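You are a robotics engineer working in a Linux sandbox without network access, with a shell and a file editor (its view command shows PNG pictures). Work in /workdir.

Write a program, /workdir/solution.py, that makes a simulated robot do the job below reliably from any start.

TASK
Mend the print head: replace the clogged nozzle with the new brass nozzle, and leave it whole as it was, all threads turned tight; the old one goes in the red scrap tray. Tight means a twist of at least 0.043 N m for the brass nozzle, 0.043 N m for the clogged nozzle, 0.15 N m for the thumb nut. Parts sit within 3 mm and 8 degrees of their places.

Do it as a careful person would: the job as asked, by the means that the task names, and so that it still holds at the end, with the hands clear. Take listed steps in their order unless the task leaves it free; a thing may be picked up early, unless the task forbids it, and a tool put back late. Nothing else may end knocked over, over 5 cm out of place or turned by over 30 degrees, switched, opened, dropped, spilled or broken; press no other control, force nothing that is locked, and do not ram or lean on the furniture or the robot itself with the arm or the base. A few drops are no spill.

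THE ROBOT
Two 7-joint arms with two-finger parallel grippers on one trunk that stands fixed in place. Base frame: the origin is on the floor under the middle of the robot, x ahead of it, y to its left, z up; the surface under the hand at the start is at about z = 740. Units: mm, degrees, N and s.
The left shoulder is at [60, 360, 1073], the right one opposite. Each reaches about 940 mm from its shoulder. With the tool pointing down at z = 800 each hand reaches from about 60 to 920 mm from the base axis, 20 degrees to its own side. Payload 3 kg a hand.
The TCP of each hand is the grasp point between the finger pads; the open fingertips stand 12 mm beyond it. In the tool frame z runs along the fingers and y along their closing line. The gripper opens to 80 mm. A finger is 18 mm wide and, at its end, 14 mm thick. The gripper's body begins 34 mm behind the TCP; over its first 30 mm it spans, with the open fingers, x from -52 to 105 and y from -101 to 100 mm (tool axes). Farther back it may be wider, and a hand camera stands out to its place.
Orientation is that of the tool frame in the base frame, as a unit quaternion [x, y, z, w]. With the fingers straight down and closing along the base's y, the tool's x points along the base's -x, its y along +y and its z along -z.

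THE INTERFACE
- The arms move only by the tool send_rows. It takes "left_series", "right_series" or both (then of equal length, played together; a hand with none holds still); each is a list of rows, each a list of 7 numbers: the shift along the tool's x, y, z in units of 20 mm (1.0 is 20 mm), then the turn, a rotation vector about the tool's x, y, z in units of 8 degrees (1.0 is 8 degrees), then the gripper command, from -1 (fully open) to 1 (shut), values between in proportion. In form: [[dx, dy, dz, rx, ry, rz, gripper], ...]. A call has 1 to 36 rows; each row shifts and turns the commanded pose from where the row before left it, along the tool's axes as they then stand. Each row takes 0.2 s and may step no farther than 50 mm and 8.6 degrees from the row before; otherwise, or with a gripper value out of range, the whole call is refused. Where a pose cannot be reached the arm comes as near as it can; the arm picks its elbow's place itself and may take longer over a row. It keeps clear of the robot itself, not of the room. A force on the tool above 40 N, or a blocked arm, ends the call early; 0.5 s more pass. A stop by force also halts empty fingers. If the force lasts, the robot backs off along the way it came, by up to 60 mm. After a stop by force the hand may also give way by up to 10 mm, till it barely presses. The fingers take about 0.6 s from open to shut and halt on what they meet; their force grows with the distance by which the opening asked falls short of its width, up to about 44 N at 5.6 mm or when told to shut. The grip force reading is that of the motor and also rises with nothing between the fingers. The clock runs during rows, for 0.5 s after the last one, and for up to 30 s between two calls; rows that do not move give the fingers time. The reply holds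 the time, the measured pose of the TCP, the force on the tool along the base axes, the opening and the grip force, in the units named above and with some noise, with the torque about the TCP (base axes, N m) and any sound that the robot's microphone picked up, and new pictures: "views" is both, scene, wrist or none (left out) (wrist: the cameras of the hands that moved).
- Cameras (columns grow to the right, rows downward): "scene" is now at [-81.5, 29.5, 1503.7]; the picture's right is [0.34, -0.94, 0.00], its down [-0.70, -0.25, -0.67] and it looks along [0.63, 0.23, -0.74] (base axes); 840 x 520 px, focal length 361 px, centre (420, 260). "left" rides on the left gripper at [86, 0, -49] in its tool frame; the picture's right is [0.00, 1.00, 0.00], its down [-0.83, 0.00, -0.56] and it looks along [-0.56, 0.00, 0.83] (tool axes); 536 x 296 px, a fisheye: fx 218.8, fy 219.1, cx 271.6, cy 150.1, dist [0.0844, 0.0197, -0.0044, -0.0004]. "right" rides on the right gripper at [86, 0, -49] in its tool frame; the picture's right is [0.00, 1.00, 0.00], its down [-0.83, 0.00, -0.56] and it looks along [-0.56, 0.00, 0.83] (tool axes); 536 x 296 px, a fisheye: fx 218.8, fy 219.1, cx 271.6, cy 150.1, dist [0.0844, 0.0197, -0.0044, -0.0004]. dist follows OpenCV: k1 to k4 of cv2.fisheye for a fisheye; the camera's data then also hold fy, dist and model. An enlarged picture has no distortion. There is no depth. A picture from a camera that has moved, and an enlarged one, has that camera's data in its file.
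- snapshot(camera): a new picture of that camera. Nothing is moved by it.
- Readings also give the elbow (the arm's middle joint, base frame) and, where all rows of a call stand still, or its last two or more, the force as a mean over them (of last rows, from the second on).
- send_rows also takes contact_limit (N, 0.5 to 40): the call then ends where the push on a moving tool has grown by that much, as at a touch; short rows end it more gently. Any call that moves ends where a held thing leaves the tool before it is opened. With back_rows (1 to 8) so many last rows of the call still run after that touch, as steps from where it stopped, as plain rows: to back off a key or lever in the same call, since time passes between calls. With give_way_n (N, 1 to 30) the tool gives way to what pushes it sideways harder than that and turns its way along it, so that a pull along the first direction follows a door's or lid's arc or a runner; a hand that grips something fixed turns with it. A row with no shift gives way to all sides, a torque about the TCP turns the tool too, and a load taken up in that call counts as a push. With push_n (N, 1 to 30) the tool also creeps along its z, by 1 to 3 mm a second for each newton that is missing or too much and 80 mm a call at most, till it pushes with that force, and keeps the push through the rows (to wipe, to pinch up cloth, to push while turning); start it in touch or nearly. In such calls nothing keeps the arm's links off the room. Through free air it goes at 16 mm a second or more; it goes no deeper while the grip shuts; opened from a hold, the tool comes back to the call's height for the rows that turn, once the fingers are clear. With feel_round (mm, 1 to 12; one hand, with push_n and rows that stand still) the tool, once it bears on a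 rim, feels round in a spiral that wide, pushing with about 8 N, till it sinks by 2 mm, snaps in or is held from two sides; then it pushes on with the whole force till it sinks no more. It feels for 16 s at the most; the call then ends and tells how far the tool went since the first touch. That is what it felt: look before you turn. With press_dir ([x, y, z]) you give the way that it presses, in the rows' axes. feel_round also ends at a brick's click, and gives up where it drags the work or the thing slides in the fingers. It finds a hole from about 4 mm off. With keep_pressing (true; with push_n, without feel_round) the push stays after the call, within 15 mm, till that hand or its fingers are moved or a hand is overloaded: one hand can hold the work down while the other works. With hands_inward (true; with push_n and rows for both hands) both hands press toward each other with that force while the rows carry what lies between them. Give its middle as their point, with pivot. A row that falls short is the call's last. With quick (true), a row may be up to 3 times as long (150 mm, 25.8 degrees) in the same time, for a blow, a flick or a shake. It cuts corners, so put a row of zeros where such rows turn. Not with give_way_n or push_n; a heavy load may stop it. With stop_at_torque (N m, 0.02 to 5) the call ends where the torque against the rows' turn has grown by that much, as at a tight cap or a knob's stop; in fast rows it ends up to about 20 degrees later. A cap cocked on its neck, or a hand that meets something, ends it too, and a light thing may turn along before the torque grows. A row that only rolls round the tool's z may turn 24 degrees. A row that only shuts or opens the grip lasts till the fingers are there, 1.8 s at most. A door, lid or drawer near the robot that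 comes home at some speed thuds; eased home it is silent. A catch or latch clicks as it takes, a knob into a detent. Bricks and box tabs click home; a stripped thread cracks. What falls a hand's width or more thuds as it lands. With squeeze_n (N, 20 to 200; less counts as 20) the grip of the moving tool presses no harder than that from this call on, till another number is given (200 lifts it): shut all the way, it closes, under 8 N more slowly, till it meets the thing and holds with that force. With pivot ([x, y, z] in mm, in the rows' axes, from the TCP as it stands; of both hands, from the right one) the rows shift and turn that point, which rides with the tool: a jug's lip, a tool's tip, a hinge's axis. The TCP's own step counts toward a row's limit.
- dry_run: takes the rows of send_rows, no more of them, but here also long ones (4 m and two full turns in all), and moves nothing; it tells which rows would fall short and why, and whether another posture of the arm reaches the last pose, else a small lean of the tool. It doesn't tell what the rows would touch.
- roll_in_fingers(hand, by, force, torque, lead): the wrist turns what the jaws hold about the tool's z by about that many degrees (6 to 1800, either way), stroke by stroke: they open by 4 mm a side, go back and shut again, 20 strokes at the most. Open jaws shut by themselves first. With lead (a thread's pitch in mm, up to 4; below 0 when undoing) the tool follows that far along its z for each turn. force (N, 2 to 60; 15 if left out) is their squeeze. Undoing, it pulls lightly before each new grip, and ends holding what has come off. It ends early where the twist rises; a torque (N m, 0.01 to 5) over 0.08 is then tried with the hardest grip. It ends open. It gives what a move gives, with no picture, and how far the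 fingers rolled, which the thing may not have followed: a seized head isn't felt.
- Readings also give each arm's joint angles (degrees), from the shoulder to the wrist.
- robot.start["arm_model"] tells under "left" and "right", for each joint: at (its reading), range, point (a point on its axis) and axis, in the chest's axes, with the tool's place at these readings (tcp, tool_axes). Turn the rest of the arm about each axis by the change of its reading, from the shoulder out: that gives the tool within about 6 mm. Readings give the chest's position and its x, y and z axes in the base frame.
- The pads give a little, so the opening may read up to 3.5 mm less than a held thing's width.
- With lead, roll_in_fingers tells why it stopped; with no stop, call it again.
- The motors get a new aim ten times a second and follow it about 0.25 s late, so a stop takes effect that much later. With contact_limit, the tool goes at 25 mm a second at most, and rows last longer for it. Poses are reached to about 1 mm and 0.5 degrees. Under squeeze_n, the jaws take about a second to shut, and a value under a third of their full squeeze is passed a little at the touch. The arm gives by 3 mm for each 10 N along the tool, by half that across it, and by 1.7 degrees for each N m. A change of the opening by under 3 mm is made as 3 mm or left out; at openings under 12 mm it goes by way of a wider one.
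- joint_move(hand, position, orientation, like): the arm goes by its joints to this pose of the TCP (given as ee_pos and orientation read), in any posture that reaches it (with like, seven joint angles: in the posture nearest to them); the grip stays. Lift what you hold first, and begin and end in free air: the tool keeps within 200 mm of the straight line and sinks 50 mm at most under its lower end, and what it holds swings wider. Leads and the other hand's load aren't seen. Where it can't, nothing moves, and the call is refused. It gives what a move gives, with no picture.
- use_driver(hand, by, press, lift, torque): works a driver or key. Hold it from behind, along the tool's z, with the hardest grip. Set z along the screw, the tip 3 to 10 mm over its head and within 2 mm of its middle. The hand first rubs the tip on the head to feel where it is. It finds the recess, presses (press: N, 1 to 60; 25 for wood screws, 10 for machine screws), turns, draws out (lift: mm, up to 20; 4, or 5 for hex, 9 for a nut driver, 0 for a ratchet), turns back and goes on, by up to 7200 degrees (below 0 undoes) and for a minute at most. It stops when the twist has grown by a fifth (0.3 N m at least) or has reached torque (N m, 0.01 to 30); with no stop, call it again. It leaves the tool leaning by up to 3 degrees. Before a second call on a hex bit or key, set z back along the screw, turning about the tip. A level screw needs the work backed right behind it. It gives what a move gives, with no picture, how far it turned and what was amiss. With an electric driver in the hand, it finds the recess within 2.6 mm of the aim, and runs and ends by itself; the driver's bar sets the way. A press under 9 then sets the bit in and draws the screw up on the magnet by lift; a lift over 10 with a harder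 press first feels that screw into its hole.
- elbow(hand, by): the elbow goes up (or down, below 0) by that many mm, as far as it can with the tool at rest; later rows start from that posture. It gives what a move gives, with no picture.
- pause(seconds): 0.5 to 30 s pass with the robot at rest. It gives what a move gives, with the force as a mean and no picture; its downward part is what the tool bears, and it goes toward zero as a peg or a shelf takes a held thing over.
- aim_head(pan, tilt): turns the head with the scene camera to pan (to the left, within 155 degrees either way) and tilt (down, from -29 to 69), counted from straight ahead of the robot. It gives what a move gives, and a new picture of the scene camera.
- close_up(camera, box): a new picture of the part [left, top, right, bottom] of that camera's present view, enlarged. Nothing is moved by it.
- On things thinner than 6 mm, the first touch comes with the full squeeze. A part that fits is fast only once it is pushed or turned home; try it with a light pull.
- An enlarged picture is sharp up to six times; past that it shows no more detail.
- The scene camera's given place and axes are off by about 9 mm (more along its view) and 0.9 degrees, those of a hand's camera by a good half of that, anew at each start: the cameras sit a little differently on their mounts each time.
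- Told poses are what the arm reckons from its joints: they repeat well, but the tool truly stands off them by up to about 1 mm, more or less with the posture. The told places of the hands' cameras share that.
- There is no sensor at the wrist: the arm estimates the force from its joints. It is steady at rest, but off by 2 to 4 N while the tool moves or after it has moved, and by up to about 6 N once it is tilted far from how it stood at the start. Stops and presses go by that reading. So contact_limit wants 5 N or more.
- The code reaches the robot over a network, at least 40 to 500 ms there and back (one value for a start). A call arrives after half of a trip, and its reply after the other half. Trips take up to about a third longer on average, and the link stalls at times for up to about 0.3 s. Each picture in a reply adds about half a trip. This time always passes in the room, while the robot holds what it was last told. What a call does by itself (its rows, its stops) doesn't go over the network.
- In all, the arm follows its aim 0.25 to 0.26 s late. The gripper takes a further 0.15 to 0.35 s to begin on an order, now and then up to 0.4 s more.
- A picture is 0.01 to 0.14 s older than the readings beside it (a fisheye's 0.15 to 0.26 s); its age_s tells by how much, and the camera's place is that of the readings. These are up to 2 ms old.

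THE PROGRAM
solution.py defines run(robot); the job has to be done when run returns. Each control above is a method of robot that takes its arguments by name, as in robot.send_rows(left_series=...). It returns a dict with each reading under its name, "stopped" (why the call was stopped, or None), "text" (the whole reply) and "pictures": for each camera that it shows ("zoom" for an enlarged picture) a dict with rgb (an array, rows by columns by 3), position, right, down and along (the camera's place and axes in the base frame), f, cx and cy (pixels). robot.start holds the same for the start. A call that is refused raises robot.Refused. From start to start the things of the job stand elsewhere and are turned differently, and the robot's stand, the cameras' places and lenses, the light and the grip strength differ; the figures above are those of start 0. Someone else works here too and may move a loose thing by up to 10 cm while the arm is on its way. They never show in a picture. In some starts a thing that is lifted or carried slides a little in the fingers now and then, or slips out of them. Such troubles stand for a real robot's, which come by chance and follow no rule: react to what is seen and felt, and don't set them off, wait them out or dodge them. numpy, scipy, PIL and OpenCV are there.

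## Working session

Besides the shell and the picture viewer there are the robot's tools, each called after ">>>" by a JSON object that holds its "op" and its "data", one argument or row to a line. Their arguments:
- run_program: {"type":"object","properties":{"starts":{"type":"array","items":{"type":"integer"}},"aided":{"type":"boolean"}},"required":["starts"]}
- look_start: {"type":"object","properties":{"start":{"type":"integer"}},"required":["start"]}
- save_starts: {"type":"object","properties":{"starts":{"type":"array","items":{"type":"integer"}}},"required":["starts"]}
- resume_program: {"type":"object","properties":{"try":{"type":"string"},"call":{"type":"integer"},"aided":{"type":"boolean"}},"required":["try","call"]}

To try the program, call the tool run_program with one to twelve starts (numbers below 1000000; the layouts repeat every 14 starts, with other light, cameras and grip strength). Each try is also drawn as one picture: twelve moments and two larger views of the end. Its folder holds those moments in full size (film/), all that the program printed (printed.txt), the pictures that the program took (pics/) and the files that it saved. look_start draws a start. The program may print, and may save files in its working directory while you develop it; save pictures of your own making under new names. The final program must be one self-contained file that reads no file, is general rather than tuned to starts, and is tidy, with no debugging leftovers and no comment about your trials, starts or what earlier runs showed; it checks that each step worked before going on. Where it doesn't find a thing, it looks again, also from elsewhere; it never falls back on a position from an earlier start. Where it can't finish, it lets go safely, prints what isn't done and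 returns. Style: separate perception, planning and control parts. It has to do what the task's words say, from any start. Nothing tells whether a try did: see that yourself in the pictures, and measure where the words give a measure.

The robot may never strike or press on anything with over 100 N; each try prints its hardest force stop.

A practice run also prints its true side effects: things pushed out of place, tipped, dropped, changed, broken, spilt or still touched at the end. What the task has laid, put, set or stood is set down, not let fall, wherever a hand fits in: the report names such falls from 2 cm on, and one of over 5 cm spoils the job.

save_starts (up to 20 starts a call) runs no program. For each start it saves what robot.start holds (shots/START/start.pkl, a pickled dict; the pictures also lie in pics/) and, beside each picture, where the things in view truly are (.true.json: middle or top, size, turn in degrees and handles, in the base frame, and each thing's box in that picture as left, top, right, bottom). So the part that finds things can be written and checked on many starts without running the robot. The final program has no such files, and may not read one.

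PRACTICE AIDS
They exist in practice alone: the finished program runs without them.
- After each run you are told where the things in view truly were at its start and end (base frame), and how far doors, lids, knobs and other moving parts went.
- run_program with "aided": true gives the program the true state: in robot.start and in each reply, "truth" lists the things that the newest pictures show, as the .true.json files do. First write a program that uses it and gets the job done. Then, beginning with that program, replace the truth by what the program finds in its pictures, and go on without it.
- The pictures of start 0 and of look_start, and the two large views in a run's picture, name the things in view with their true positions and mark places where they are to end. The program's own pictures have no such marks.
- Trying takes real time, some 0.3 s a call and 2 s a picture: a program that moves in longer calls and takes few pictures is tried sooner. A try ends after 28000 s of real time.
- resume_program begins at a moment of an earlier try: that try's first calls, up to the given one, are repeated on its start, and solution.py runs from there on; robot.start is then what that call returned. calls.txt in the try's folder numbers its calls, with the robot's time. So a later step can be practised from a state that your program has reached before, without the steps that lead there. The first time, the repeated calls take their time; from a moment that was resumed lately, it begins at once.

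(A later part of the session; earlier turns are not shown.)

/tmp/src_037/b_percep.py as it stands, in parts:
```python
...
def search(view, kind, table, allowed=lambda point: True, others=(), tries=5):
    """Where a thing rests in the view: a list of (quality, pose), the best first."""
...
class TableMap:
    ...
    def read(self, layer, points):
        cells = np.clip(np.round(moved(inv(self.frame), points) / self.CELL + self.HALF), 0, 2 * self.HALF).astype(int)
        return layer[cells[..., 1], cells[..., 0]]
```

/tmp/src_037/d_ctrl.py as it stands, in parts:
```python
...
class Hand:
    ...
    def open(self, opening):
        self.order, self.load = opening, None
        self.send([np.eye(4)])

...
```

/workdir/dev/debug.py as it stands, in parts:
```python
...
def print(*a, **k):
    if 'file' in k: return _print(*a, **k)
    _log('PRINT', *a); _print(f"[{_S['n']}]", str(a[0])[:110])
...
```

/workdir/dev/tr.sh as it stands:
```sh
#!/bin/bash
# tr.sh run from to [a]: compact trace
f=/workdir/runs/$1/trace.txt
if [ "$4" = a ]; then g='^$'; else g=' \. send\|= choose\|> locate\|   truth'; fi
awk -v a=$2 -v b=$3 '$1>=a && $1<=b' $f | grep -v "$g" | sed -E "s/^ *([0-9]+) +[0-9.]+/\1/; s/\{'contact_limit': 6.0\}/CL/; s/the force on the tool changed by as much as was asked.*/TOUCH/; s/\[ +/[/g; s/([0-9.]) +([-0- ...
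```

```bash
cd /workdir; grep -n "put_on duct" runs/038_start89/trace.txt | head -2; awk '$1>=270 && $1<=365' runs/038_start89/trace.txt | grep -v " \. send\|> locate\|> descend\|= descend\|= pick" | sed -E "s/^ *([0-9]+) +[0-9.]+/\1/; s/\[ +/[/g; s/([0-9.]) +([-0-9])/\1 \2/g" | cut -c1-170 | head -70
```

```text
449: 290  894.6 > put_on duct
822: 373 1022.3 > put_on duct
272   = in_hand pic273 sock [0.1 -0.4 22.6]z[1 0 -100]y75 -> ([0.1 -0.1 22.6]z[1 0 -100]y75 True) 
272      truth [781.0, 50.0, 881.0] yaw 156.0 tilt 1 mine [779.8 49.5 881.2] tilt 0.3 intool [1.3 0.6 11.1]
272   = choose left (nut duct sock clogged) -> <c0.4 [779.6 49.3 851.2] s45 l0 w30 q[22,57,3,56,-3,67,-110]> 
277   = in_hand pic278 sock [0.1 -0.1 22.6]z[1 0 -100]y75 -> ([0.1 -0.4 22.6]z[1 0 -100]y75 True) 
277      truth [781.0, 51.0, 882.0] yaw 146.0 tilt 0 mine [779.7 50.1 881.7] tilt 0.1 intool [1.8 -0.1 10.6]
277   = choose left (nut duct sock clogged) -> <c0.5 [779.8 49.1 851.2] s45 l0 w30 q[22,57,3,56,-3,67,-110]> 
283   = lower left [779.8 49.1 850.2]z[0 1 -100]y45 3 2 -> 11.15 
285  = seat  -> True 
285  > fasten left sock
289   > inspect_seat left sock
290    = on_seat pic291 sock [779.8 49.6 828.6]z[0 0 100]y90 -> (-0.04 0.68) 
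290       truth [780.0, 50.0, 840.0] yaw 147.0 tilt 0  
290   = inspect_seat  -> -0.04 
290 > put_on duct
290  > pick left duct mounting_grips
290    = choose left (duct) -> <c0.1 [680.4 -10.2 755.7] s60 l-0 w62 q[29,52,2,82,-2,46,-88]> 
290    = choose left (duct) -> <c0.1 [680.4 -10.2 755.7] s60 l-0 w62 q[29,52,2,82,-2,46,-88]> 
293     = search pic294 duct 740.20 is_about .. 2 -> ((0.68 [680.1 -10.6 740.5]z[0 0 100]y-120) (0.36 [680.4 -10.3 756.9]z[0 0 -100]y-120) (0.34 [680.2 -10.7 740.6]z[0 0 
293        truth [679.0, -13.0, 748.0] yaw 60.0 tilt 0 mine [678.5 -13.3 748.8] tilt 0.0 
293       located [680.1 -10.6 740.5]z[0 0 100]y-120 truth [679.0, -13.0, 748.0] 60.0 0
293    = choose left (duct) -> <c0.1 [680.1 -10.6 756. ] s60 l-0 w62 q[27,52,4,82,-5,46,-87]> 
295    = lower left [680.1 -10.6 756. ]z[0 0 -100]y60 2 -> -0.54 
297  > seat left duct
298   = in_hand pic299 duct [0.5 0. 15.1]z[0 0 -100]y-180 -> ([0.5 0. 15.1]z[0 0 -100]y-180 True) 
298      truth [679.0, -13.0, 780.0] yaw 60.0 tilt 0 mine [678.6 -12.9 780.5] tilt 0.1 intool [-2.5 0.4 7.3]
298   = choose left (nut duct sock clogged) -> None 
298  = seat  -> False 
298  > put_aside left left
298   > set_down left plan
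298     = choose left -> <c0.4 [679.7 89.5 755.7] s150 l-0 w62 q[24,45,0,96,0,39,-6]> 
298     = choose left -> <c0.4 [679.7 69.5 755.7] s150 l-0 w62 q[25,46,0,94,0,40,-5]> 
298     = choose left -> <c0.4 [679.8 49.5 755.7] s150 l-0 w62 q[26,47,0,91,0,42,-3]> 
298     = choose left -> <c0.7 [679.8 49.5 755.7] s-150 l0 w62 q[26,47,1,91,-1,42,57]> 
298     = choose left -> <c0.4 [679.7 109.5 755.7] s150 l-0 w62 q[22,44,0,98,0,38,-8]> 
298     = choose left -> <c0.7 [679.8 29.5 755.7] s-150 l0 w62 q[27,49,1,88,-2,43,59]> 
298     = choose left -> <c0.7 [679.8 9.5 755.7] s-150 l0 w62 q[28,50,2,85,-2,44,60]> 
298     = choose left -> <c0.7 [679.8 -10.5 755.7] s-150 l0 w62 q[29,52,2,82,-2,46,62]> 
298     = choose left -> <c0.8 [679.9 -30.5 755.7] s-150 l0 w62 q[31,54,2,78,-2,48,63]> 
298     = choose left -> <c0.1 [679.8 -10.5 755.7] s60 l0 w62 q[27,52,4,82,-5,46,-87]> 
298     = choose left -> <c0.1 [679.9 -30.5 755.7] s60 l0 w62 q[29,54,4,78,-5,48,-85]> 
298     = choose left -> <c0.6 [699.9 -70.5 755.7] s0 l0 w62 q[33,63,2,61,-2,56,-145]> 
298     = choose left -> <c0.8 [679.9 -50.5 755.7] s-150 l0 w62 q[32,56,2,74,-2,50,65]> 
298     = choose left -> <c0.4 [699.9 -50.5 755.7] s0 l0 w62 q[31,60,2,67,-2,53,-146]> 
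298     = choose left -> <c1.0 [699.9 -70.5 755.7] s-150 l0 w62 q[33,63,2,61,-2,56,65]> 
298     = choose left -> <c0.1 [679.9 -50.5 755.7] s60 l0 w62 q[30,56,4,74,-5,50,-84]> 
298     = choose left -> <c1.4 [699.9 -70.5 755.7] s-120 l0 w62 q[33,63,1,61,-2,56,95]> 
298     = choose left -> <c0.8 [679.9 -70.5 755.7] s-150 l0 w62 q[33,59,2,69,-2,52,66]> 
298     = choose left -> <c1.3 [699.9 -90.5 755.7] s0 l0 w62 q[34,67,2,54,-2,59,-144]> 
298     = choose left -> <c0.3 [699.9 -70.5 755.7] s90 l0 w62 q[33,63,2,61,-2,56,-55]> 
298     = choose left -> <c0.3 [699.9 -70.5 755.7] s90 l0 w62 q[33,63,2,61,-2,56,-55]> 
298     = choose left -> <c0.1 [679.9 -70.5 755.7] s60 l0 w62 q[32,59,4,69,-4,52,-83]> 
298     = choose left -> <c1.1 [699.9 -90.5 755.7] s30 l0 w62 q[34,67,2,54,-2,59,-114]> 
298     = choose left -> <c0.2 [679.9 -70.5 755.7] s90 l0 w62 q[33,59,2,69,-2,52,-54]> 
298    = choose left -> <c3.2 [680.2 89.2 755.3] s150 l0 w62 q[24,45,0,96,0,39,-6]> 1.4s
305    = in_hand pic306 duct [0.5 0. 15.1]z[0 0 -100]y-180 -> ([0.5 0. 15.1]z[0 0 -100]y-180 True) 
305       truth [683.0, 88.0, 780.0] yaw 149.0 tilt 1 mine [682.6 87.6 780.4] tilt 0.4 intool [-2.8 0.6 7.2]
305     = choose left -> <c0.0 [679.7 89.5 755.7] s150 l-0 w62 q[22,45,1,96,-1,39,-6]> 
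305     = choose left -> <c0.0 [679.7 69.5 755.7] s150 l-0 w62 q[24,46,1,94,-1,40,-4]> 
305     = choose left -> <c0.0 [679.8 49.5 755.7] s150 l-0 w62 q[25,47,1,91,-2,42,-2]> 
305     = choose left -> <c0.3 [679.8 49.5 755.7] s-150 l0 w62 q[26,47,1,91,-1,42,57]> 
305     = choose left -> <c0.0 [679.7 109.5 755.7] s150 l-0 w62 q[21,44,1,98,-1,38,-7]> 
305     = choose left -> <c0.3 [679.8 29.5 755.7] s-150 l0 w62 q[27,49,1,88,-2,43,59]> 
305     = choose left -> <c0.4 [679.8 9.5 755.7] s-150 l0 w62 q[28,50,2,85,-2,44,60]> 
305     = choose left -> <c0.4 [679.8 -10.5 755.7] s-150 l0 w62 q[29,52,2,82,-2,46,62]> 
305     = choose left -> <c0.4 [679.9 -30.5 755.7] s-150 l0 w62 q[31,54,2,78,-2,48,63]> 
305     = choose left -> <c0.4 [679.8 -10.5 755.7] s60 l0 w62 q[29,52,2,82,-3,46,-88]> 
305     = choose left -> <c0.4 [679.9 -30.5 755.7] s60 l0 w62 q[30,54,2,78,-3,48,-86]> 
305     = choose left -> <c0.4 [699.9 -70.5 755.7] s-180 l0 w62 q[34,63,1,61,-1,56,34]> 
305     = choose left -> <c0.4 [679.9 -50.5 755.7] s-150 l0 w62 q[32,56,2,74,-2,50,65]> 
305     = choose left -> <c0.2 [699.9 -50.5 755.7] s-180 l0 w62 q[32,60,1,67,-1,53,33]> 
```

```bash
cd /workdir && grep -n "40 N\|stopped in\|force on" runs/038_start82/trace.txt | grep -v "contact_limit" | cut -c1-260 | head; grep -i "force" runs/038_start82/calls.txt | head -5 | cut -c1-300; echo; W=230 dev/tr.sh 038_start84 160 235 | head -50
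```

```text
457: 255  690.4   . send l 8 {'push_n': 8, 'press_dir': '..', 'feel_round': 4} [715.5 -52.7 848.8] s9 l66 w 11.2 F [-3.8  2.  -5.3]   the force on the tool passed its limit at 40 N (the reading {'the left tool went since the first touch': [-3.5, -0.1, -3.2]}

163   . roll l 0 {'by': -360, 'lead': -0.8, 'force': 26} [680.8 100.7 856.] s-150 l-0 w 19.6 F [0. -0.3 0.] [30 37 -8 98 6 45 48]  {'fingers rolled': -360.0, 'strokes': 3}
169   . roll l 0 {'by': -360, 'lead': -0.8, 'force': 26} [679.7 100.1 855.5] s-151 l0 w 20.0 F [0.9 2.2 0.8] [28 37 -5 98 4 46 49]  {'fingers rolled': -360.0, 'strokes': 3}
172   . roll l 0 {'by': -360, 'lead': -0.8, 'force': 26} [679.4 99.9 856.3] s-151 l0 w 20.0 F [1.4 2.3 -1.4] [26 37 -4 98 4 45 50]  {'fingers rolled': -360.0, 'strokes': 3}
176   . roll l 0 {'by': -360, 'lead': -0.8, 'force': 26} [680.3 100.4 855.8] s-151 l-0 w 20.0 F [0.3 1.4 0.5] [26 37 -4 98 2 45 50]  {'fingers rolled': -360.0, 'strokes': 3}
182   . roll l 0 {'by': -360, 'lead': -0.8, 'force': 26} [680.2 100.4 856.3] s156 l-0 w 20.7 F [-0.1 1. 0.5] [17 37 7 99 -6 45 2] it turns too hard, or the strokes slip, at about 0.18 N m {'fingers rolled': -278.0, 'strokes': 4}
182  ! pull_off Setback('the clogged nozzle has not come off its thread')
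182 ! take_off Setback('the clogged nozzle has not come off its thread')
182 PRINT Setback: the clogged nozzle has not come off its thread
182 > back_off
183 > take_stock
190   = search pic191 tray 740.57  -> ((0.60 [668.3 291.9 740.7]z[0 0 100]y121) (0.42 [649.3 294.4 740.6]z[0 0 100]y-149))
190     located [668.3 291.8 740.7]z[0 0 100]y121 truth [669.0, 293.0, 751.0] -59.0 0
191     located [581. 198.6 740.6]z[0 0 100]y150 truth [578.0, 200.0, 748.0] -30.0 0
192     located [581.9 -40.7 740.6]z[0 0 100]y119 truth [581.0, -41.0, 752.0] -60.0 0
193     located [580.2 39.9 740.6]z[0 0 100]y120 truth [579.0, 40.0, 748.0] 75.0 0
194   = search pic195 brass 740.57  -> ((0.44 [562.9 104.9 747.1]z[75 66 0]y-79) (0.08 [569.2 99.8 747.1]z[56 83 0]y54) (0.00 [608.6 121.2 747.1]z[-100 2    0]y-173))
194     located [562.9 104.9 747.1]z[75 66 0]y-113 truth [575.0, 117.0, 746.0] -143.0 90
194 > take_off clogged
194  > pull_off left clogged
194   > reach_down left clogged
194    > hover_over_seat left clogged
197    = hover_over_seat  -> <c0.1 [680.4 100.2 855.9] s165 l0 w25 q[22,34,1,98,-1,48,8]>
203    = lower left [680.4 100.2 855.9]z[0 0 -100]y165 1.50 -> -0.07
206   . roll l 0 {'by': -360, 'lead': -0.8, 'force': 26} [681. 100.7 856.4] s-150 l-0 w 20.0 F [-0.2 0.7 0.9] [25 37 -3 98 2 45 51]  {'fingers rolled': -360.0, 'strokes': 4}
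208   . roll l 0 {'by': -360, 'lead': -0.8, 'force': 26} [680.3 100.2 856.3] s-150 l-0 w 20.0 F [-1.1 1.7 0.8] [26 37 -3 98 2 45 51]  {'fingers rolled': -360.0, 'strokes': 3}
212   . roll l 0 {'by': -360, 'lead': -0.8, 'force': 26} [680.2 100.3 855.7] s-151 l-0 w 20.0 F [-1.1 0.4 0.3] [25 37 -3 99 2 45 50]  {'fingers rolled': -360.0, 'strokes': 4}
214   . roll l 0 {'by': -360, 'lead': -0.8, 'force': 26} [679.9 100.7 856.1] s134 l-0 w 20.7 F [0. 1.7 -0.3] [13 37 11 99 -9 45 -18] it turns too hard, or the strokes slip, at about 0.21 N m {'fingers rolled': -256.0, 'strokes': 4
214  ! pull_off Setback('the clogged nozzle has not come off its thread')
214 ! take_off Setback('the clogged nozzle has not come off its thread')
214 PRINT Setback: the clogged nozzle has not come off its thread
214 > back_off
215 > take_stock
218   = search pic219 tray 740.57  -> ((0.60 [668.5 291.8 740.6]z[0 0 100]y121) (0.43 [649.5 294.3 740.6]z[0 0 100]y-149))
218     located [668.5 291.8 740.6]z[0 0 100]y121 truth [669.0, 293.0, 751.0] -59.0 0
219     located [581.2 198.6 740.7]z[0 0 100]y150 truth [578.0, 200.0, 748.0] -30.0 0
220     located [582.2 -40.8 740.6]z[0 0 100]y119 truth [581.0, -41.0, 752.0] -60.0 0
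221     located [580.4 39.8 740.6]z[0 0 100]y120 truth [579.0, 40.0, 748.0] 75.0 0
222   = search pic223 brass 740.57  -> ((0.51 [562.5 105.7 747.1]z[78 63 0]y-110) (0.08 [569. 99.9 747.1]z[57 82 0]y-127) (0.00 [609.1 119.1 747.1]z[-99 13 0]y179))
222     located [562.5 105.7 747.1]z[78 63 0]y-110 truth [575.0, 117.0, 746.0] -143.0 90
222 > take_off clogged
222  > pull_off left clogged
222   > reach_down left clogged
222    > hover_over_seat left clogged
224    = hover_over_seat  -> <c0.1 [680.4 100.2 855.9] s165 l0 w25 q[22,34,1,98,-1,48,8]>
226    = lower left [680.4 100.2 855.9]z[0 0 -100]y165 1.50 -> 0.33
234   . roll l 0 {'by': -360, 'lead': -0.8, 'force': 26} [680. 100.5 855.9] s-152 l-0 w 20.0 F [-0.4 1.7 0.2] [25 37 -2 99 1 44 50]  {'fingers rolled': -360.0, 'strokes': 4}
```

```bash
cd /workdir && W=230 dev/tr.sh 038_start84 234 262 | head -24; echo ....; W=200 dev/tr.sh 038_start84 148 182 a | head -60; grep -E "^ *(182|214)\b" runs/038_start84/calls.txt | cut -c1-400
```

```text
234   . roll l 0 {'by': -360, 'lead': -0.8, 'force': 26} [680. 100.5 855.9] s-152 l-0 w 20.0 F [-0.4 1.7 0.2] [25 37 -2 99 1 44 50]  {'fingers rolled': -360.0, 'strokes': 4}
237   . roll l 0 {'by': -360, 'lead': -0.8, 'force': 26} [680. 100.6 861.1] s-152 l-0 w 11.8 F [0.2 0.4 -1.1] [25 36 -2 99 2 45 50] it has come off its thread and is still held {'fingers rolled': -360.0, 'strokes': 3}
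240   = in_hand pic241 clogged [-0.2 -0. 31.3]z[0 0 -100]y75 -> ([-0.2 -0.1 31.3]z[0 0 -100]y75 True)
240  > scrap
240   > set_down left <lambda> .
244    = in_hand pic245 clogged [-0.2 -0.1 31.3]z[0 0 -100]y75 -> ([-0.2 -0.1 31.3]z[0 0 -100]y75 True)
245       located [669.6 293.4 740.2]z[0 0 100]y121 truth [669.0, 293.0, 751.0] -59.0 0
250    = lower left [673.2 295.6 768.6]z[-56 -32 -77]y-150 4 -> 1.31
252   = set_down  -> True
253    = search pic254 clogged 744.57  -> ((0.67 [655.8 285.4 751.1]z[87 50 0]y-138) (0.67 [655.8 285.4 751.1]z[87 50 0]y-83) (0.34 [717.7 317.5 751.1]z[-52 86 0]y-57) (0.28 [698.6 309.3 751.1]z[-88 -48 0]y-144))
253      located [655.8 285.4 751.1]z[87 50 0]y-138 truth [672.0, 294.0, 750.0] -60.0 89
253 > put_on brass
253  > pick left brass mounting_grips
253   > descend left brass .
253  = pick  -> False
253  > fetch brass (left right)
253   > pick_anyhow brass (left right)
253    > pick left brass any_grips
253     > descend left brass .
256       = search pic257 brass 740.57  -> ((0.64 [560.2 106.4 747.]z[81 58 0]y-117) (0.01 [599.4 135.6 747.]z[-79 -61 0]y-161) (0.01 [599.6 135.4 747.]z[-80 -60 0]y-160))
256         located [560.2 106.4 747.]z[81 58 0]y-109 truth [575.0, 117.0, 746.0] -143.0 90
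260      = lower left [579.5 120.2 755.6]z[14 10 -98]y-144 2 -> -0.65
260     = descend  -> <c1.0 [579.5 120.2 755.6] s-144 l-10 w27 q[21,31,3,123,-28,23,85]>
262    = pick  -> True
....
148     . send l 5 CL [581.6 -40.2 762.4] s166 l-0 w 22.2 F [-0.4 3. 3.9]
148    = lower left [581. -40.2 760.6]z[0 0 -100]y165 4 -> 1.80
149    . send l 1  [581.5 -40.2 762.4] s166 l-0 w 34.0 F [0.9 2.1 -0.8]
150    . send l 6  [581.4 -39.8 791.7] s166 l-0 w 34.0 F [2.1 1.4 -1.3]
150   = set_down  -> True
150 > take_off clogged
150  > pull_off left clogged
150   > reach_down left clogged
150    > hover_over_seat left clogged
150     = choose left (nut duct sock clogged) -> <c0.1 [680.4 100.2 855.9] s-180 l-0 w25 q[22,34,1,98,-1,48,23]>
151     . send l 16  [680.8 100.5 888.] s180 l0 w 24.1 F [1.4 0.5 1.8] [27 34 -4 98 4 48 20]
152     . send l 1  [680.7 100.3 887.8] s-180 l0 w 24.1 F [1.6 0.7 1.5]
153     . send l 2  [680.7 100.4 887.7] s-180 l0 w 24.1 F [1.6 0.8 1.5]
153    = hover_over_seat  -> <c0.1 [680.4 100.2 855.9] s-180 l-0 w25 q[22,34,1,98,-1,48,23]>
154     . send l 7 CL [681. 100.4 861.5] s-180 l0 w 24.1 F [-0.3 -0.3 0.4]
155     . send l 5 CL [680.3 99.9 855.2] s-180 l-0 w 24.1 F [-0.8 1.3 0.]
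155    = lower left [680.4 100.2 855.9]z[0 0 -100]y-180 1.50 -> -0.67
156    . send l 1  [680.4 101.2 856.9] s180 l0 w 24.1 F [-1.4 1.8 -0.5]
157    . send l 1  [680.4 100.4 855.5] s-180 l0 w 24.1 F [-1.3 0.9 -1.1]
158    . send l 1  [680.5 100.4 855.6] s-180 l0 w 24.1 F [-1.4 1. -1.1]
159    . send l 1  [679.3 99.8 855.5] s180 l0 w 24.1 F [-0.3 2.3 -1.1]
160   . send l 11  [679.5 100.2 856.3] s30 l0 w 24.1 F [-0.7 1.1 0.6]
161   . send l 1  [680.7 100.4 856.] s30 l-0 w 24.1 F [-0.5 1.6 0.7]
162   . send l 1  [680.5 99.4 856.1] s30 l0 w 24.1 F [0.1 1.4 1.3]
163   . roll l 0 {'by': -360, 'lead': -0.8, 'force': 26} [680.8 100.7 856.] s-150 l-0 w 19.6 F [0. -0.3 0.] [30 37 -8 98 6 45 48]  {'fingers rolled': -360.0, 'strokes': 3}
164   . send l 13  [680.8 100.2 855.6] s29 l0 w 24.8 F [1.1 1.8 0.4] [0 40 26 97 -23 48 -114]
165   . send l 1  [680.9 100.6 856.6] s30 l-0 w 24.8 F [0.1 1.4 -0.2]
166   . send l 1  [680.7 100.2 855.5] s30 l-0 w 24.8 F [-0.7 1.9 -0.5]
167   . send l 1  [679.4 100.1 855.7] s29 l0 w 24.8 F [0.2 1.7 -0.1]
168   . send l 1  [680.9 101. 855.5] s29 l-0 w 24.8 F [1.8 1.7 1.]
169   . roll l 0 {'by': -360, 'lead': -0.8, 'force': 26} [679.7 100.1 855.5] s-151 l0 w 20.0 F [0.9 2.2 0.8] [28 37 -5 98 4 46 49]  {'fingers rolled': -360.0, 'strokes': 3}
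170   . send l 13  [679.7 100. 855.4] s29 l0 w 25.2 F [0.1 1.7 1.3] [-1 41 28 97 -24 48 -114]
171   . send l 1  [679.7 100.2 855.8] s29 l-0 w 25.2 F [0.2 1.7 1.]
172   . roll l 0 {'by': -360, 'lead': -0.8, 'force': 26} [679.4 99.9 856.3] s-151 l0 w 20.0 F [1.4 2.3 -1.4] [26 37 -4 98 4 45 50]  {'fingers rolled': -360.0, 'strokes': 3}
173   . send l 13  [679.5 100.4 856.8] s29 l-0 w 25.2 F [1.3 0.8 0.3] [-3 41 29 98 -25 48 -113]
174   . send l 1  [679.4 100.5 855.5] s30 l-0 w 25.2 F [0.5 0.7 0.9]
175   . send l 1  [680.6 99.7 855.6] s29 l0 w 25.2 F [0.1 1.9 0.9]
176   . roll l 0 {'by': -360, 'lead': -0.8, 'force': 26} [680.3 100.4 855.8] s-151 l-0 w 20.0 F [0.3 1.4 0.5] [26 37 -4 98 2 45 50]  {'fingers rolled': -360.0, 'strokes': 3}
177   . send l 13  [680.5 100.5 856.1] s29 l1 w 25.2 F [-0.7 -0.2 0.7] [-3 41 29 97 -26 48 -113]
178   . send l 1  [680.4 100.8 855.7] s29 l-0 w 25.2 F [-0.5 -0.7 -0.2]
179   . send l 1  [680.3 100.1 855.8] s29 l-0 w 25.2 F [-0.2 -0.4 -0.2]
180   . send l 1  [680.2 100.1 855.9] s28 l0 w 25.2 F [-0.4 0.2 0.9]
181   . send l 1  [680.2 100.1 855.7] s28 l-0 w 25.2 F [-0.3 0. 0.6]
182   . roll l 0 {'by': -360, 'lead': -0.8, 'force': 26} [680.2 100.4 856.3] s156 l-0 w 20.7 F [-0.1 1. 0.5] [17 37 7 99 -6 45 2] it turns too hard, or the strokes slip, at about 0.18 N m {'fingers ro
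182  ! pull_off Setback('the clogged nozzle has not come off its thread')
182 ! take_off Setback('the clogged nozzle has not come off its thread')
182 PRINT Setback: the clogged nozzle has not come off its thread
182 > back_off
182 547.7 s roll_in_fingers
214 705.0 s roll_in_fingers
```

```bash
cd /workdir && W=220 dev/tr.sh 038_start82 232 275 a | head -70
```

```text
232    . send l 1  [648.1 -211.3 787.9] s-180 l-24 w 27.6 F [-2. 2.8 -2.4]
233    . send l 1  [647.9 -210.8 788.4] s-180 l-24 w 27.6 F [-0.9 1.3 -2.]
234    . send l 1  [648.3 -210.3 787.7] s-179 l-24 w 27.6 F [-1.1 0.3 -1.8]
235    . send l 1  [648.1 -210.2 788.6] s180 l-24 w 27.6 F [-1.1 1.7 -1.8]
236     . send l 7 CL [649. -211.3 761.] s-179 l-24 w 27.6 F [-1.9 3.6 0.5]
237     . send l 4 CL [648.9 -210. 756.7] s-179 l-24 w 27.6 F [-0.1 4.6 -0.8]
237    = lower left [648.4 -210.7 756.3]z[41 0 -91]y-180 2 -> 0.39
237   = descend  -> <c1.4 [648.4 -210.7 756.3] s-180 l-24 w27 q[48,66,-4,61,-23,39,64]>
238   . send l 1 {'squeeze_n': 200.0} [648.1 -211.1 756.7] s-180 l-24 w 11.6 F [-1.4 1.8 -2.4]
239   . send l 6  [648.5 -210.8 788.8] s-180 l-24 w 11.6 F [0.1 0.5 -2.3]
239  = pick  -> True
239  > seat left brass
240   = in_hand pic241 brass [-19.9 0. 20.1]z[91 0 -41]y-1 -> ([-19.9 -0.1 20.1]z[91 0 -41]y-1 True)
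240      truth [658.0, -210.0, 779.0] yaw -89.0 tilt 90 mine [656.4 -210.8 778.6] tilt 89.9 intool [-4.7 0.7 12.8]
240   = choose left (nut duct sock clogged) -> <c1.0 [719.1 -52.9 852.5] s10 l66 w21 q[38,46,-1,89,-103,43,-49]>
241   . send l 36  [711.9 -83.7 906.9] s53 l49 w 11.6 F [-0.9 2.7 -2.8] [55 48 -21 84 -60 36 -20]
242   . send l 17  [719.1 -52.5 877.9] s10 l66 w 11.6 F [-1. 3.6 -2.2] [60 51 -30 89 -86 29 -47]
243   . send l 1  [719.1 -52.9 878.6] s9 l66 w 11.6 F [0. 4.6 -5.]
244   . send l 1  [719.2 -52.8 878.4] s10 l66 w 11.6 F [-1.3 5. -4.2]
245   . send l 1  [719.2 -52.7 878.4] s10 l66 w 11.6 F [-0.7 4.3 -4.4]
246   . send l 2  [719.2 -52.7 878.4] s10 l66 w 11.6 F [-0.7 4.4 -4.3]
247   = in_hand pic248 brass [-19.9 -0.1 20.1]z[91 0 -41]y-1 -> ([-19.9 -0. 20.1]z[91 0 -41]y-1 True)
247      truth [731.0, -50.0, 871.0] yaw 178.0 tilt 1 mine [729.2 -50.9 870.5] tilt 0.2 intool [-1.8 -0.7 14.1]
247   = choose left (nut duct sock clogged) -> <c0.6 [719.1 -52.8 852.5] s10 l66 w21 q[44,47,-9,89,-99,39,-48]>
248   . send l 1  [719. -53. 869.2] s9 l65 w 11.6 F [-2.1 3.5 -3.2]
249   . send l 1  [718.9 -53.3 869.3] s10 l66 w 11.6 F [-1.7 4.2 -5.1]
250   . send l 1  [719. -53.2 869.4] s10 l66 w 11.6 F [-1.7 4.2 -5.1]
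251   . send l 1  [719.5 -52.9 869.3] s9 l66 w 11.6 F [-1.1 2.8 -3.2]
252    . send l 7 CL [718.7 -52.3 863.2] s9 l65 w 11.6 F [-0.9 3.2 -5.5]   TOUCH
253    . send l 4 CL [718.5 -52.6 859.7] s10 l66 w 11.6 F [-2.8 1.6 -3.8]   TOUCH
254    . send l 2 CL [718.8 -52.6 858.6] s10 l66 w 11.6 F [-3.4 3.3 -3.6]   TOUCH
254   = lower left [719.1 -52.8 851.5]z[90 15 -41]y9 3 2 -> 7.09
255   . send l 8 {'push_n': 8, 'press_dir': '..', 'feel_round': 4} [715.5 -52.7 848.8] s9 l66 w 11.2 F [-3.8 2. -5.3]   the force on the tool passed its limit at 40 N (the reading {'the left tool went since the first tou
256   . send l 6 {'push_n': 1, 'press_dir': '..'} [715.6 -52.7 848.7] s10 l66 w 11.2 F [-4.4 4.5 -0.1]
257   . send l 5  [715.9 -52.3 875.4] s9 l66 w 11.2 F [-0.7 2.5 -3.1]
257  = seat  -> False
257  > put_aside left left
257   > set_down left plan
257     = choose left -> <c1.9 [647.4 -211. 756.3] s-180 l-24 w27 q[48,66,-4,61,-23,39,64]>
257     = choose left -> <c1.9 [647.4 -211. 756.3] s-180 l-24 w27 q[48,66,-4,61,-23,39,64]>
257     = choose left -> <c1.2 [627.8 -211. 755.8] s-180 l-17 w27 q[48,65,-1,62,-17,43,59]>
257     = choose left -> <c1.9 [647.4 -211. 756.3] s-180 l-24 w27 q[48,66,-4,61,-23,39,64]>
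257     = choose left -> <c1.2 [647.8 -191. 755.8] s-180 l-17 w27 q[46,64,-1,62,-16,42,56]>
257     = choose left -> <c1.1 [648. -210.4 755.8] s150 l-17 w27 q[43,65,3,62,-11,36,22]>
257     = choose left -> <c1.2 [627.8 -211. 755.8] s-180 l-17 w27 q[48,65,-1,62,-17,43,59]>
257     = choose left -> <c3.0 [647.4 -231. 756.3] s-180 l-24 w27 q[49,71,-3,52,-23,43,63]>
257     = choose left -> <c1.1 [648. -210.4 755.8] s150 l-17 w27 q[43,65,3,62,-11,36,22]>
257     = choose left -> <c1.2 [647.8 -191. 755.8] s-180 l-17 w27 q[46,64,-1,62,-16,42,56]>
257     = choose left -> <c0.4 [788.7 268.9 755.1] s-180 l-10 w27 q[5,51,3,88,-6,32,11]>
257     = choose left -> <c0.5 [768.7 268.9 755.1] s-180 l-10 w27 q[5,48,3,94,-7,29,12]>
257     = choose left -> <c1.2 [627.8 -211. 755.8] s-180 l-17 w27 q[48,65,-1,62,-17,43,59]>
257     = choose left -> <c0.4 [788.7 268.9 755.1] s-180 l-10 w27 q[5,51,3,88,-6,32,11]>
257     = choose left -> <c1.1 [648. -210.4 755.8] s150 l-17 w27 q[43,65,3,62,-11,36,22]>
257     = choose left -> <c0.5 [768.7 268.9 755.1] s-180 l-10 w27 q[5,48,3,94,-7,29,12]>
257     = choose left -> <c1.2 [667.9 -171. 755.8] s-180 l-17 w27 q[44,64,-1,62,-16,42,54]>
257     = choose left -> <c0.4 [788.6 248.9 755.1] s-180 l-10 w27 q[6,51,3,87,-7,32,13]>
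257     = choose left -> <c0.8 [628.4 -210.7 755.1] s150 l-10 w27 q[44,66,3,59,-7,46,20]>
257     = choose left -> None
257     = choose left -> <c1.8 [667.4 -191. 756.3] s-180 l-24 w27 q[47,66,-4,61,-22,38,61]>
257     = choose left -> <c0.7 [748.7 268.9 755.1] s-180 l-10 w27 q[4,45,3,99,-8,26,13]>
257     = choose left -> <c1.2 [647.8 -191. 755.8] s-180 l-17 w27 q[46,64,-1,62,-16,42,56]>
257     = choose left -> <c0.8 [628.4 -210.7 755.1] s150 l-10 w27 q[44,66,3,59,-7,46,20]>
257     = choose left -> <c1.2 [667.9 -171. 755.8] s-180 l-17 w27 q[44,64,-1,62,-16,42,54]>
257    = choose left -> <c8.2 [648. -210.4 757.1] s150 l-20 w25 q[42,64,3,66,-14,32,24]> 2.0s
258    . elbo l 0 {'by': 300} [716. -52.5 875.5] s9 l66 w 11.2 F [-0.9 3.1 -1.7] [56 49 -24 89 -92 33 -45]
259    . send l 36  [648.9 -211. 909.5] s150 l-20 w 11.2 F [-0.1 1.4 -1.1] [41 52 6  70 -14 40 23]
260    . send l 5  [647.8 -211. 789.5] s150 l-20 w 11.2 F [-1.6 1.3 -2.7]
261    . send l 1  [648.7 -210.2 788.9] s150 l-20 w 11.2 F [-1.9 2.6 -3.7]
262    . send l 2  [648.4 -210. 788.6] s150 l-20 w 11.2 F [-1.8 2.4 -3.5]
263    = in_hand pic264 brass [-19.9 -0. 20.1]z[91 0 -41]y-1 -> ([-19.9 -0.1 24.]z[91 0 -41]y-1 True)
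```

```bash
cd /workdir && for r in runs/037_* runs/038_*; do echo "${r#runs/}: $(grep ' \. roll' $r/trace.txt | sed -E "s/.*'by': (-?)360.*'force': 26(, 'torque': ([0-9.]+))?.*'fingers rolled': (-?[0-9]+)\.0, 'strokes': ([0-9]+).*/\4\/\5/; s/.*'by': (-?)360.*/?/" | sed 's/360\/3/o/' | tr '\n' ' ')"; done; cat dev/off.json; ls runs/038_start84; ls runs/038_start84/pics | head -5
```

```text
037_start70: -o -o -o -o -o -o -260/2 -o -o -o -o -250/2 o o o 315/4 2/2 o o o o o o 11/2 1/2 
037_start71: -o -o -o -o -o -o -250/2 -o -o -o -o -250/2 o 360/5 o 315/4 2/2 o o o o o o 41/2 44/2 
037_start72: -o -o -o -o -o -o -260/2 -o -o -o -o -250/2 360/5 360/5 360/7 o 2/2 12/2 o o o o o o 12/2 360/5 39/2 309/5 
037_start73: -o -o -o -o -o -o -240/2 -o -o -o -o -230/2 o o o o 2/2 2/2 o o o o o o 43/2 2/2 
037_start74: -o -o -o -o -o -o -250/2 -o -o -o -o -240/2 360/5 o o 316/4 2/2 o o o o o o 43/2 2/2 
037_start75: -o -o -o -o -o -o -240/2 -o -o -o -o -230/2 o o o 317/4 2/2 o o o o o o 41/2 360/6 2/2 2/2 
037_start76: -o -o -o -o -o -o -250/2 -o -o -o -o -240/2 360/5 o o 313/6 2/2 o o o o o o 12/2 2/2 
037_start77: -o -o -o -o -o -o -250/2 -o -o -o -o -240/2 o o o 317/6 20/2 o o o o o o 17/2 1/2 
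037_start78: -o -o -o -o -o -o -250/2 -o -o -o -o o o o 316/6 2/2 o o o o o o 11/2 2/2 
037_start79: -o -o -o -o -o -o -240/2 -o -o -o -o -240/2 o o o 311/4 3/2 o o o o o o 12/2 2/2 
037_start80: -o -o -o -o -o -o -230/2 -o -o -o -o -240/2 o 360/5 o 312/4 2/2 o o o o o o 245/5 1/2 
037_start81: -o -o -o -o -o -o -o -o -o -o -250/2 o o o 320/6 3/2 o o o o o o 12/2 2/2 
038_start82: -o -o -o -o -o -o -230/2 -o -o -o -o o o o 312/4 1/2 o o o o o o 11/2 2/2 
038_start83: -o -o -o -o -o -o -250/2 -o -o -o -o -240/2 o 360/5 o 312/6 2/2 o o o o o o 12/2 1/2 
038_start84: -o -o -o -o -o -o -260/2 -o -o -o -o -278/4 -360/4 -o -360/4 -256/4 -360/4 -o o o o 315/4 1/2 o o o o o o 2/2 2/2 
038_start85: -o -o -o -o -o -o -250/2 -o -o -o -o -250/2 o o o 316/4 2/2 o o o o o o 18/2 2/2 
038_start86: -o -o -o -o -o -o -260/2 -o -o -o -o -250/2 360/5 o o 316/4 2/2 o o o o o o 12/2 2/2 
038_start87: -o -o -o -o -o -o -240/2 -o -o -o -o o o o 311/4 2/2 o o o o o o 11/2 2/2 
038_start88: -o -o -o -o -o -o -240/2 -o -o -o -o -240/2 o o o 315/4 2/2 o o o o o o 2/2 2/2 
038_start89: -o -o -o -o -o -o -240/2 -o -o -o -o -230/2 360/5 360/5 360/5 317/8 2/2 
038_start90: -o -o -o -o -o -o -250/2 -o -o -o -o -240/2 360/5 o 360/7 316/4 2/2 o o o o o o 18/2 2/2 
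038_start91: -o -o -o -o -o -o -240/2 -o -o -o -o -240/2 360/5 o o 312/6 2/2 o o o o o o 12/2 2/2 
038_start92: -o -o -o -o -o -o -250/2 -o -o -o -o -250/2 o 360/5 360/7 315/8 3/2 o o o o o o 46/2 1/2 
038_start93: -o -o -o -o -o -o -250/2 -o -o -o -o -240/2 360/5 o 360/5 316/4 2/2 o o o o o o 12/2 2/2 
{"031_start9":224,"033_start54":300,"034_start54":263}
calls.txt
dump_182_setback.pkl
dump_214_setback.pkl
film
film.png
pics
printed.txt
rec.pkl
solution.py
start.pkl
trace.txt
000_left.json
000_left.png
000_right.json
000_right.png
000_scene.json
```

```bash
cd /workdir && python - <<'E'
import glob,re
for r in sorted(glob.glob('runs/02[6]_*')+glob.glob('runs/03[25-8]_*')):
    L=open(r+'/trace.txt').read().split('\n'); kind=None; out=[]
    for i,l in enumerate(L):
        m=re.search(r'> seat \w+ (\w+)',l)
        if m: kind=m[1]; low=None; fr=''
        if kind and '= lower' in l: low=l.split('->')[1].split()[0]
        if kind and 'feel_round' in l: fr='F'+(re.search(r"touch': (\[.*?\])",l)[1].replace(' ','') if "touch': [" in l else '?')+('!40' if '40 N' in l else '')
        m=re.search(r'= seat +-> (\w+)',l)
        if m and kind:
            if fr or m[1]=='False': out.append(f'{kind}:{low}{fr}:{m[1][0]}')
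            kind=None
    if out: print(r[5:], ' '.join(out[:7]))
E
```

```text
026_start43 brass:14.28F[-1.7,-0.2,-14.1]:T duct:12.67F[-1.7,1.0,-6.8]:F
026_start47 brass:11.79F[-0.5,0.4,-12.1]:T
032_start59 sock:11.11F[-1.2,0.1,0.2]:T
035_start55 brass:11.96F[-0.2,-0.1,-0.1]:T
035_start57 sock:11.96F[-0.4,0.5,-9.5]:T
035_start60 brass:12.73F[0.0,0.2,-0.1]:T
036_start56 brass:11.09F[-0.8,0.0,0.0]:T
036_start57 duct:13.36F[2.1,-0.4,0.0]:F
037_start70 brass:13.27F[-0.6,-0.1,-13.8]:T
037_start78 sock:10.84F[0.3,0.4,-0.1]:T
038_start82 brass:7.09F[-3.5,-0.1,-3.2]!40:F
038_start89 sock:11.15F[-0.3,0.3,-9.7]:T duct:None:F duct:None:F duct:None:F duct:None:F duct:None:F duct:None:F
038_start91 brass:11.89F[-0.2,-0.1,0.0]:T
```

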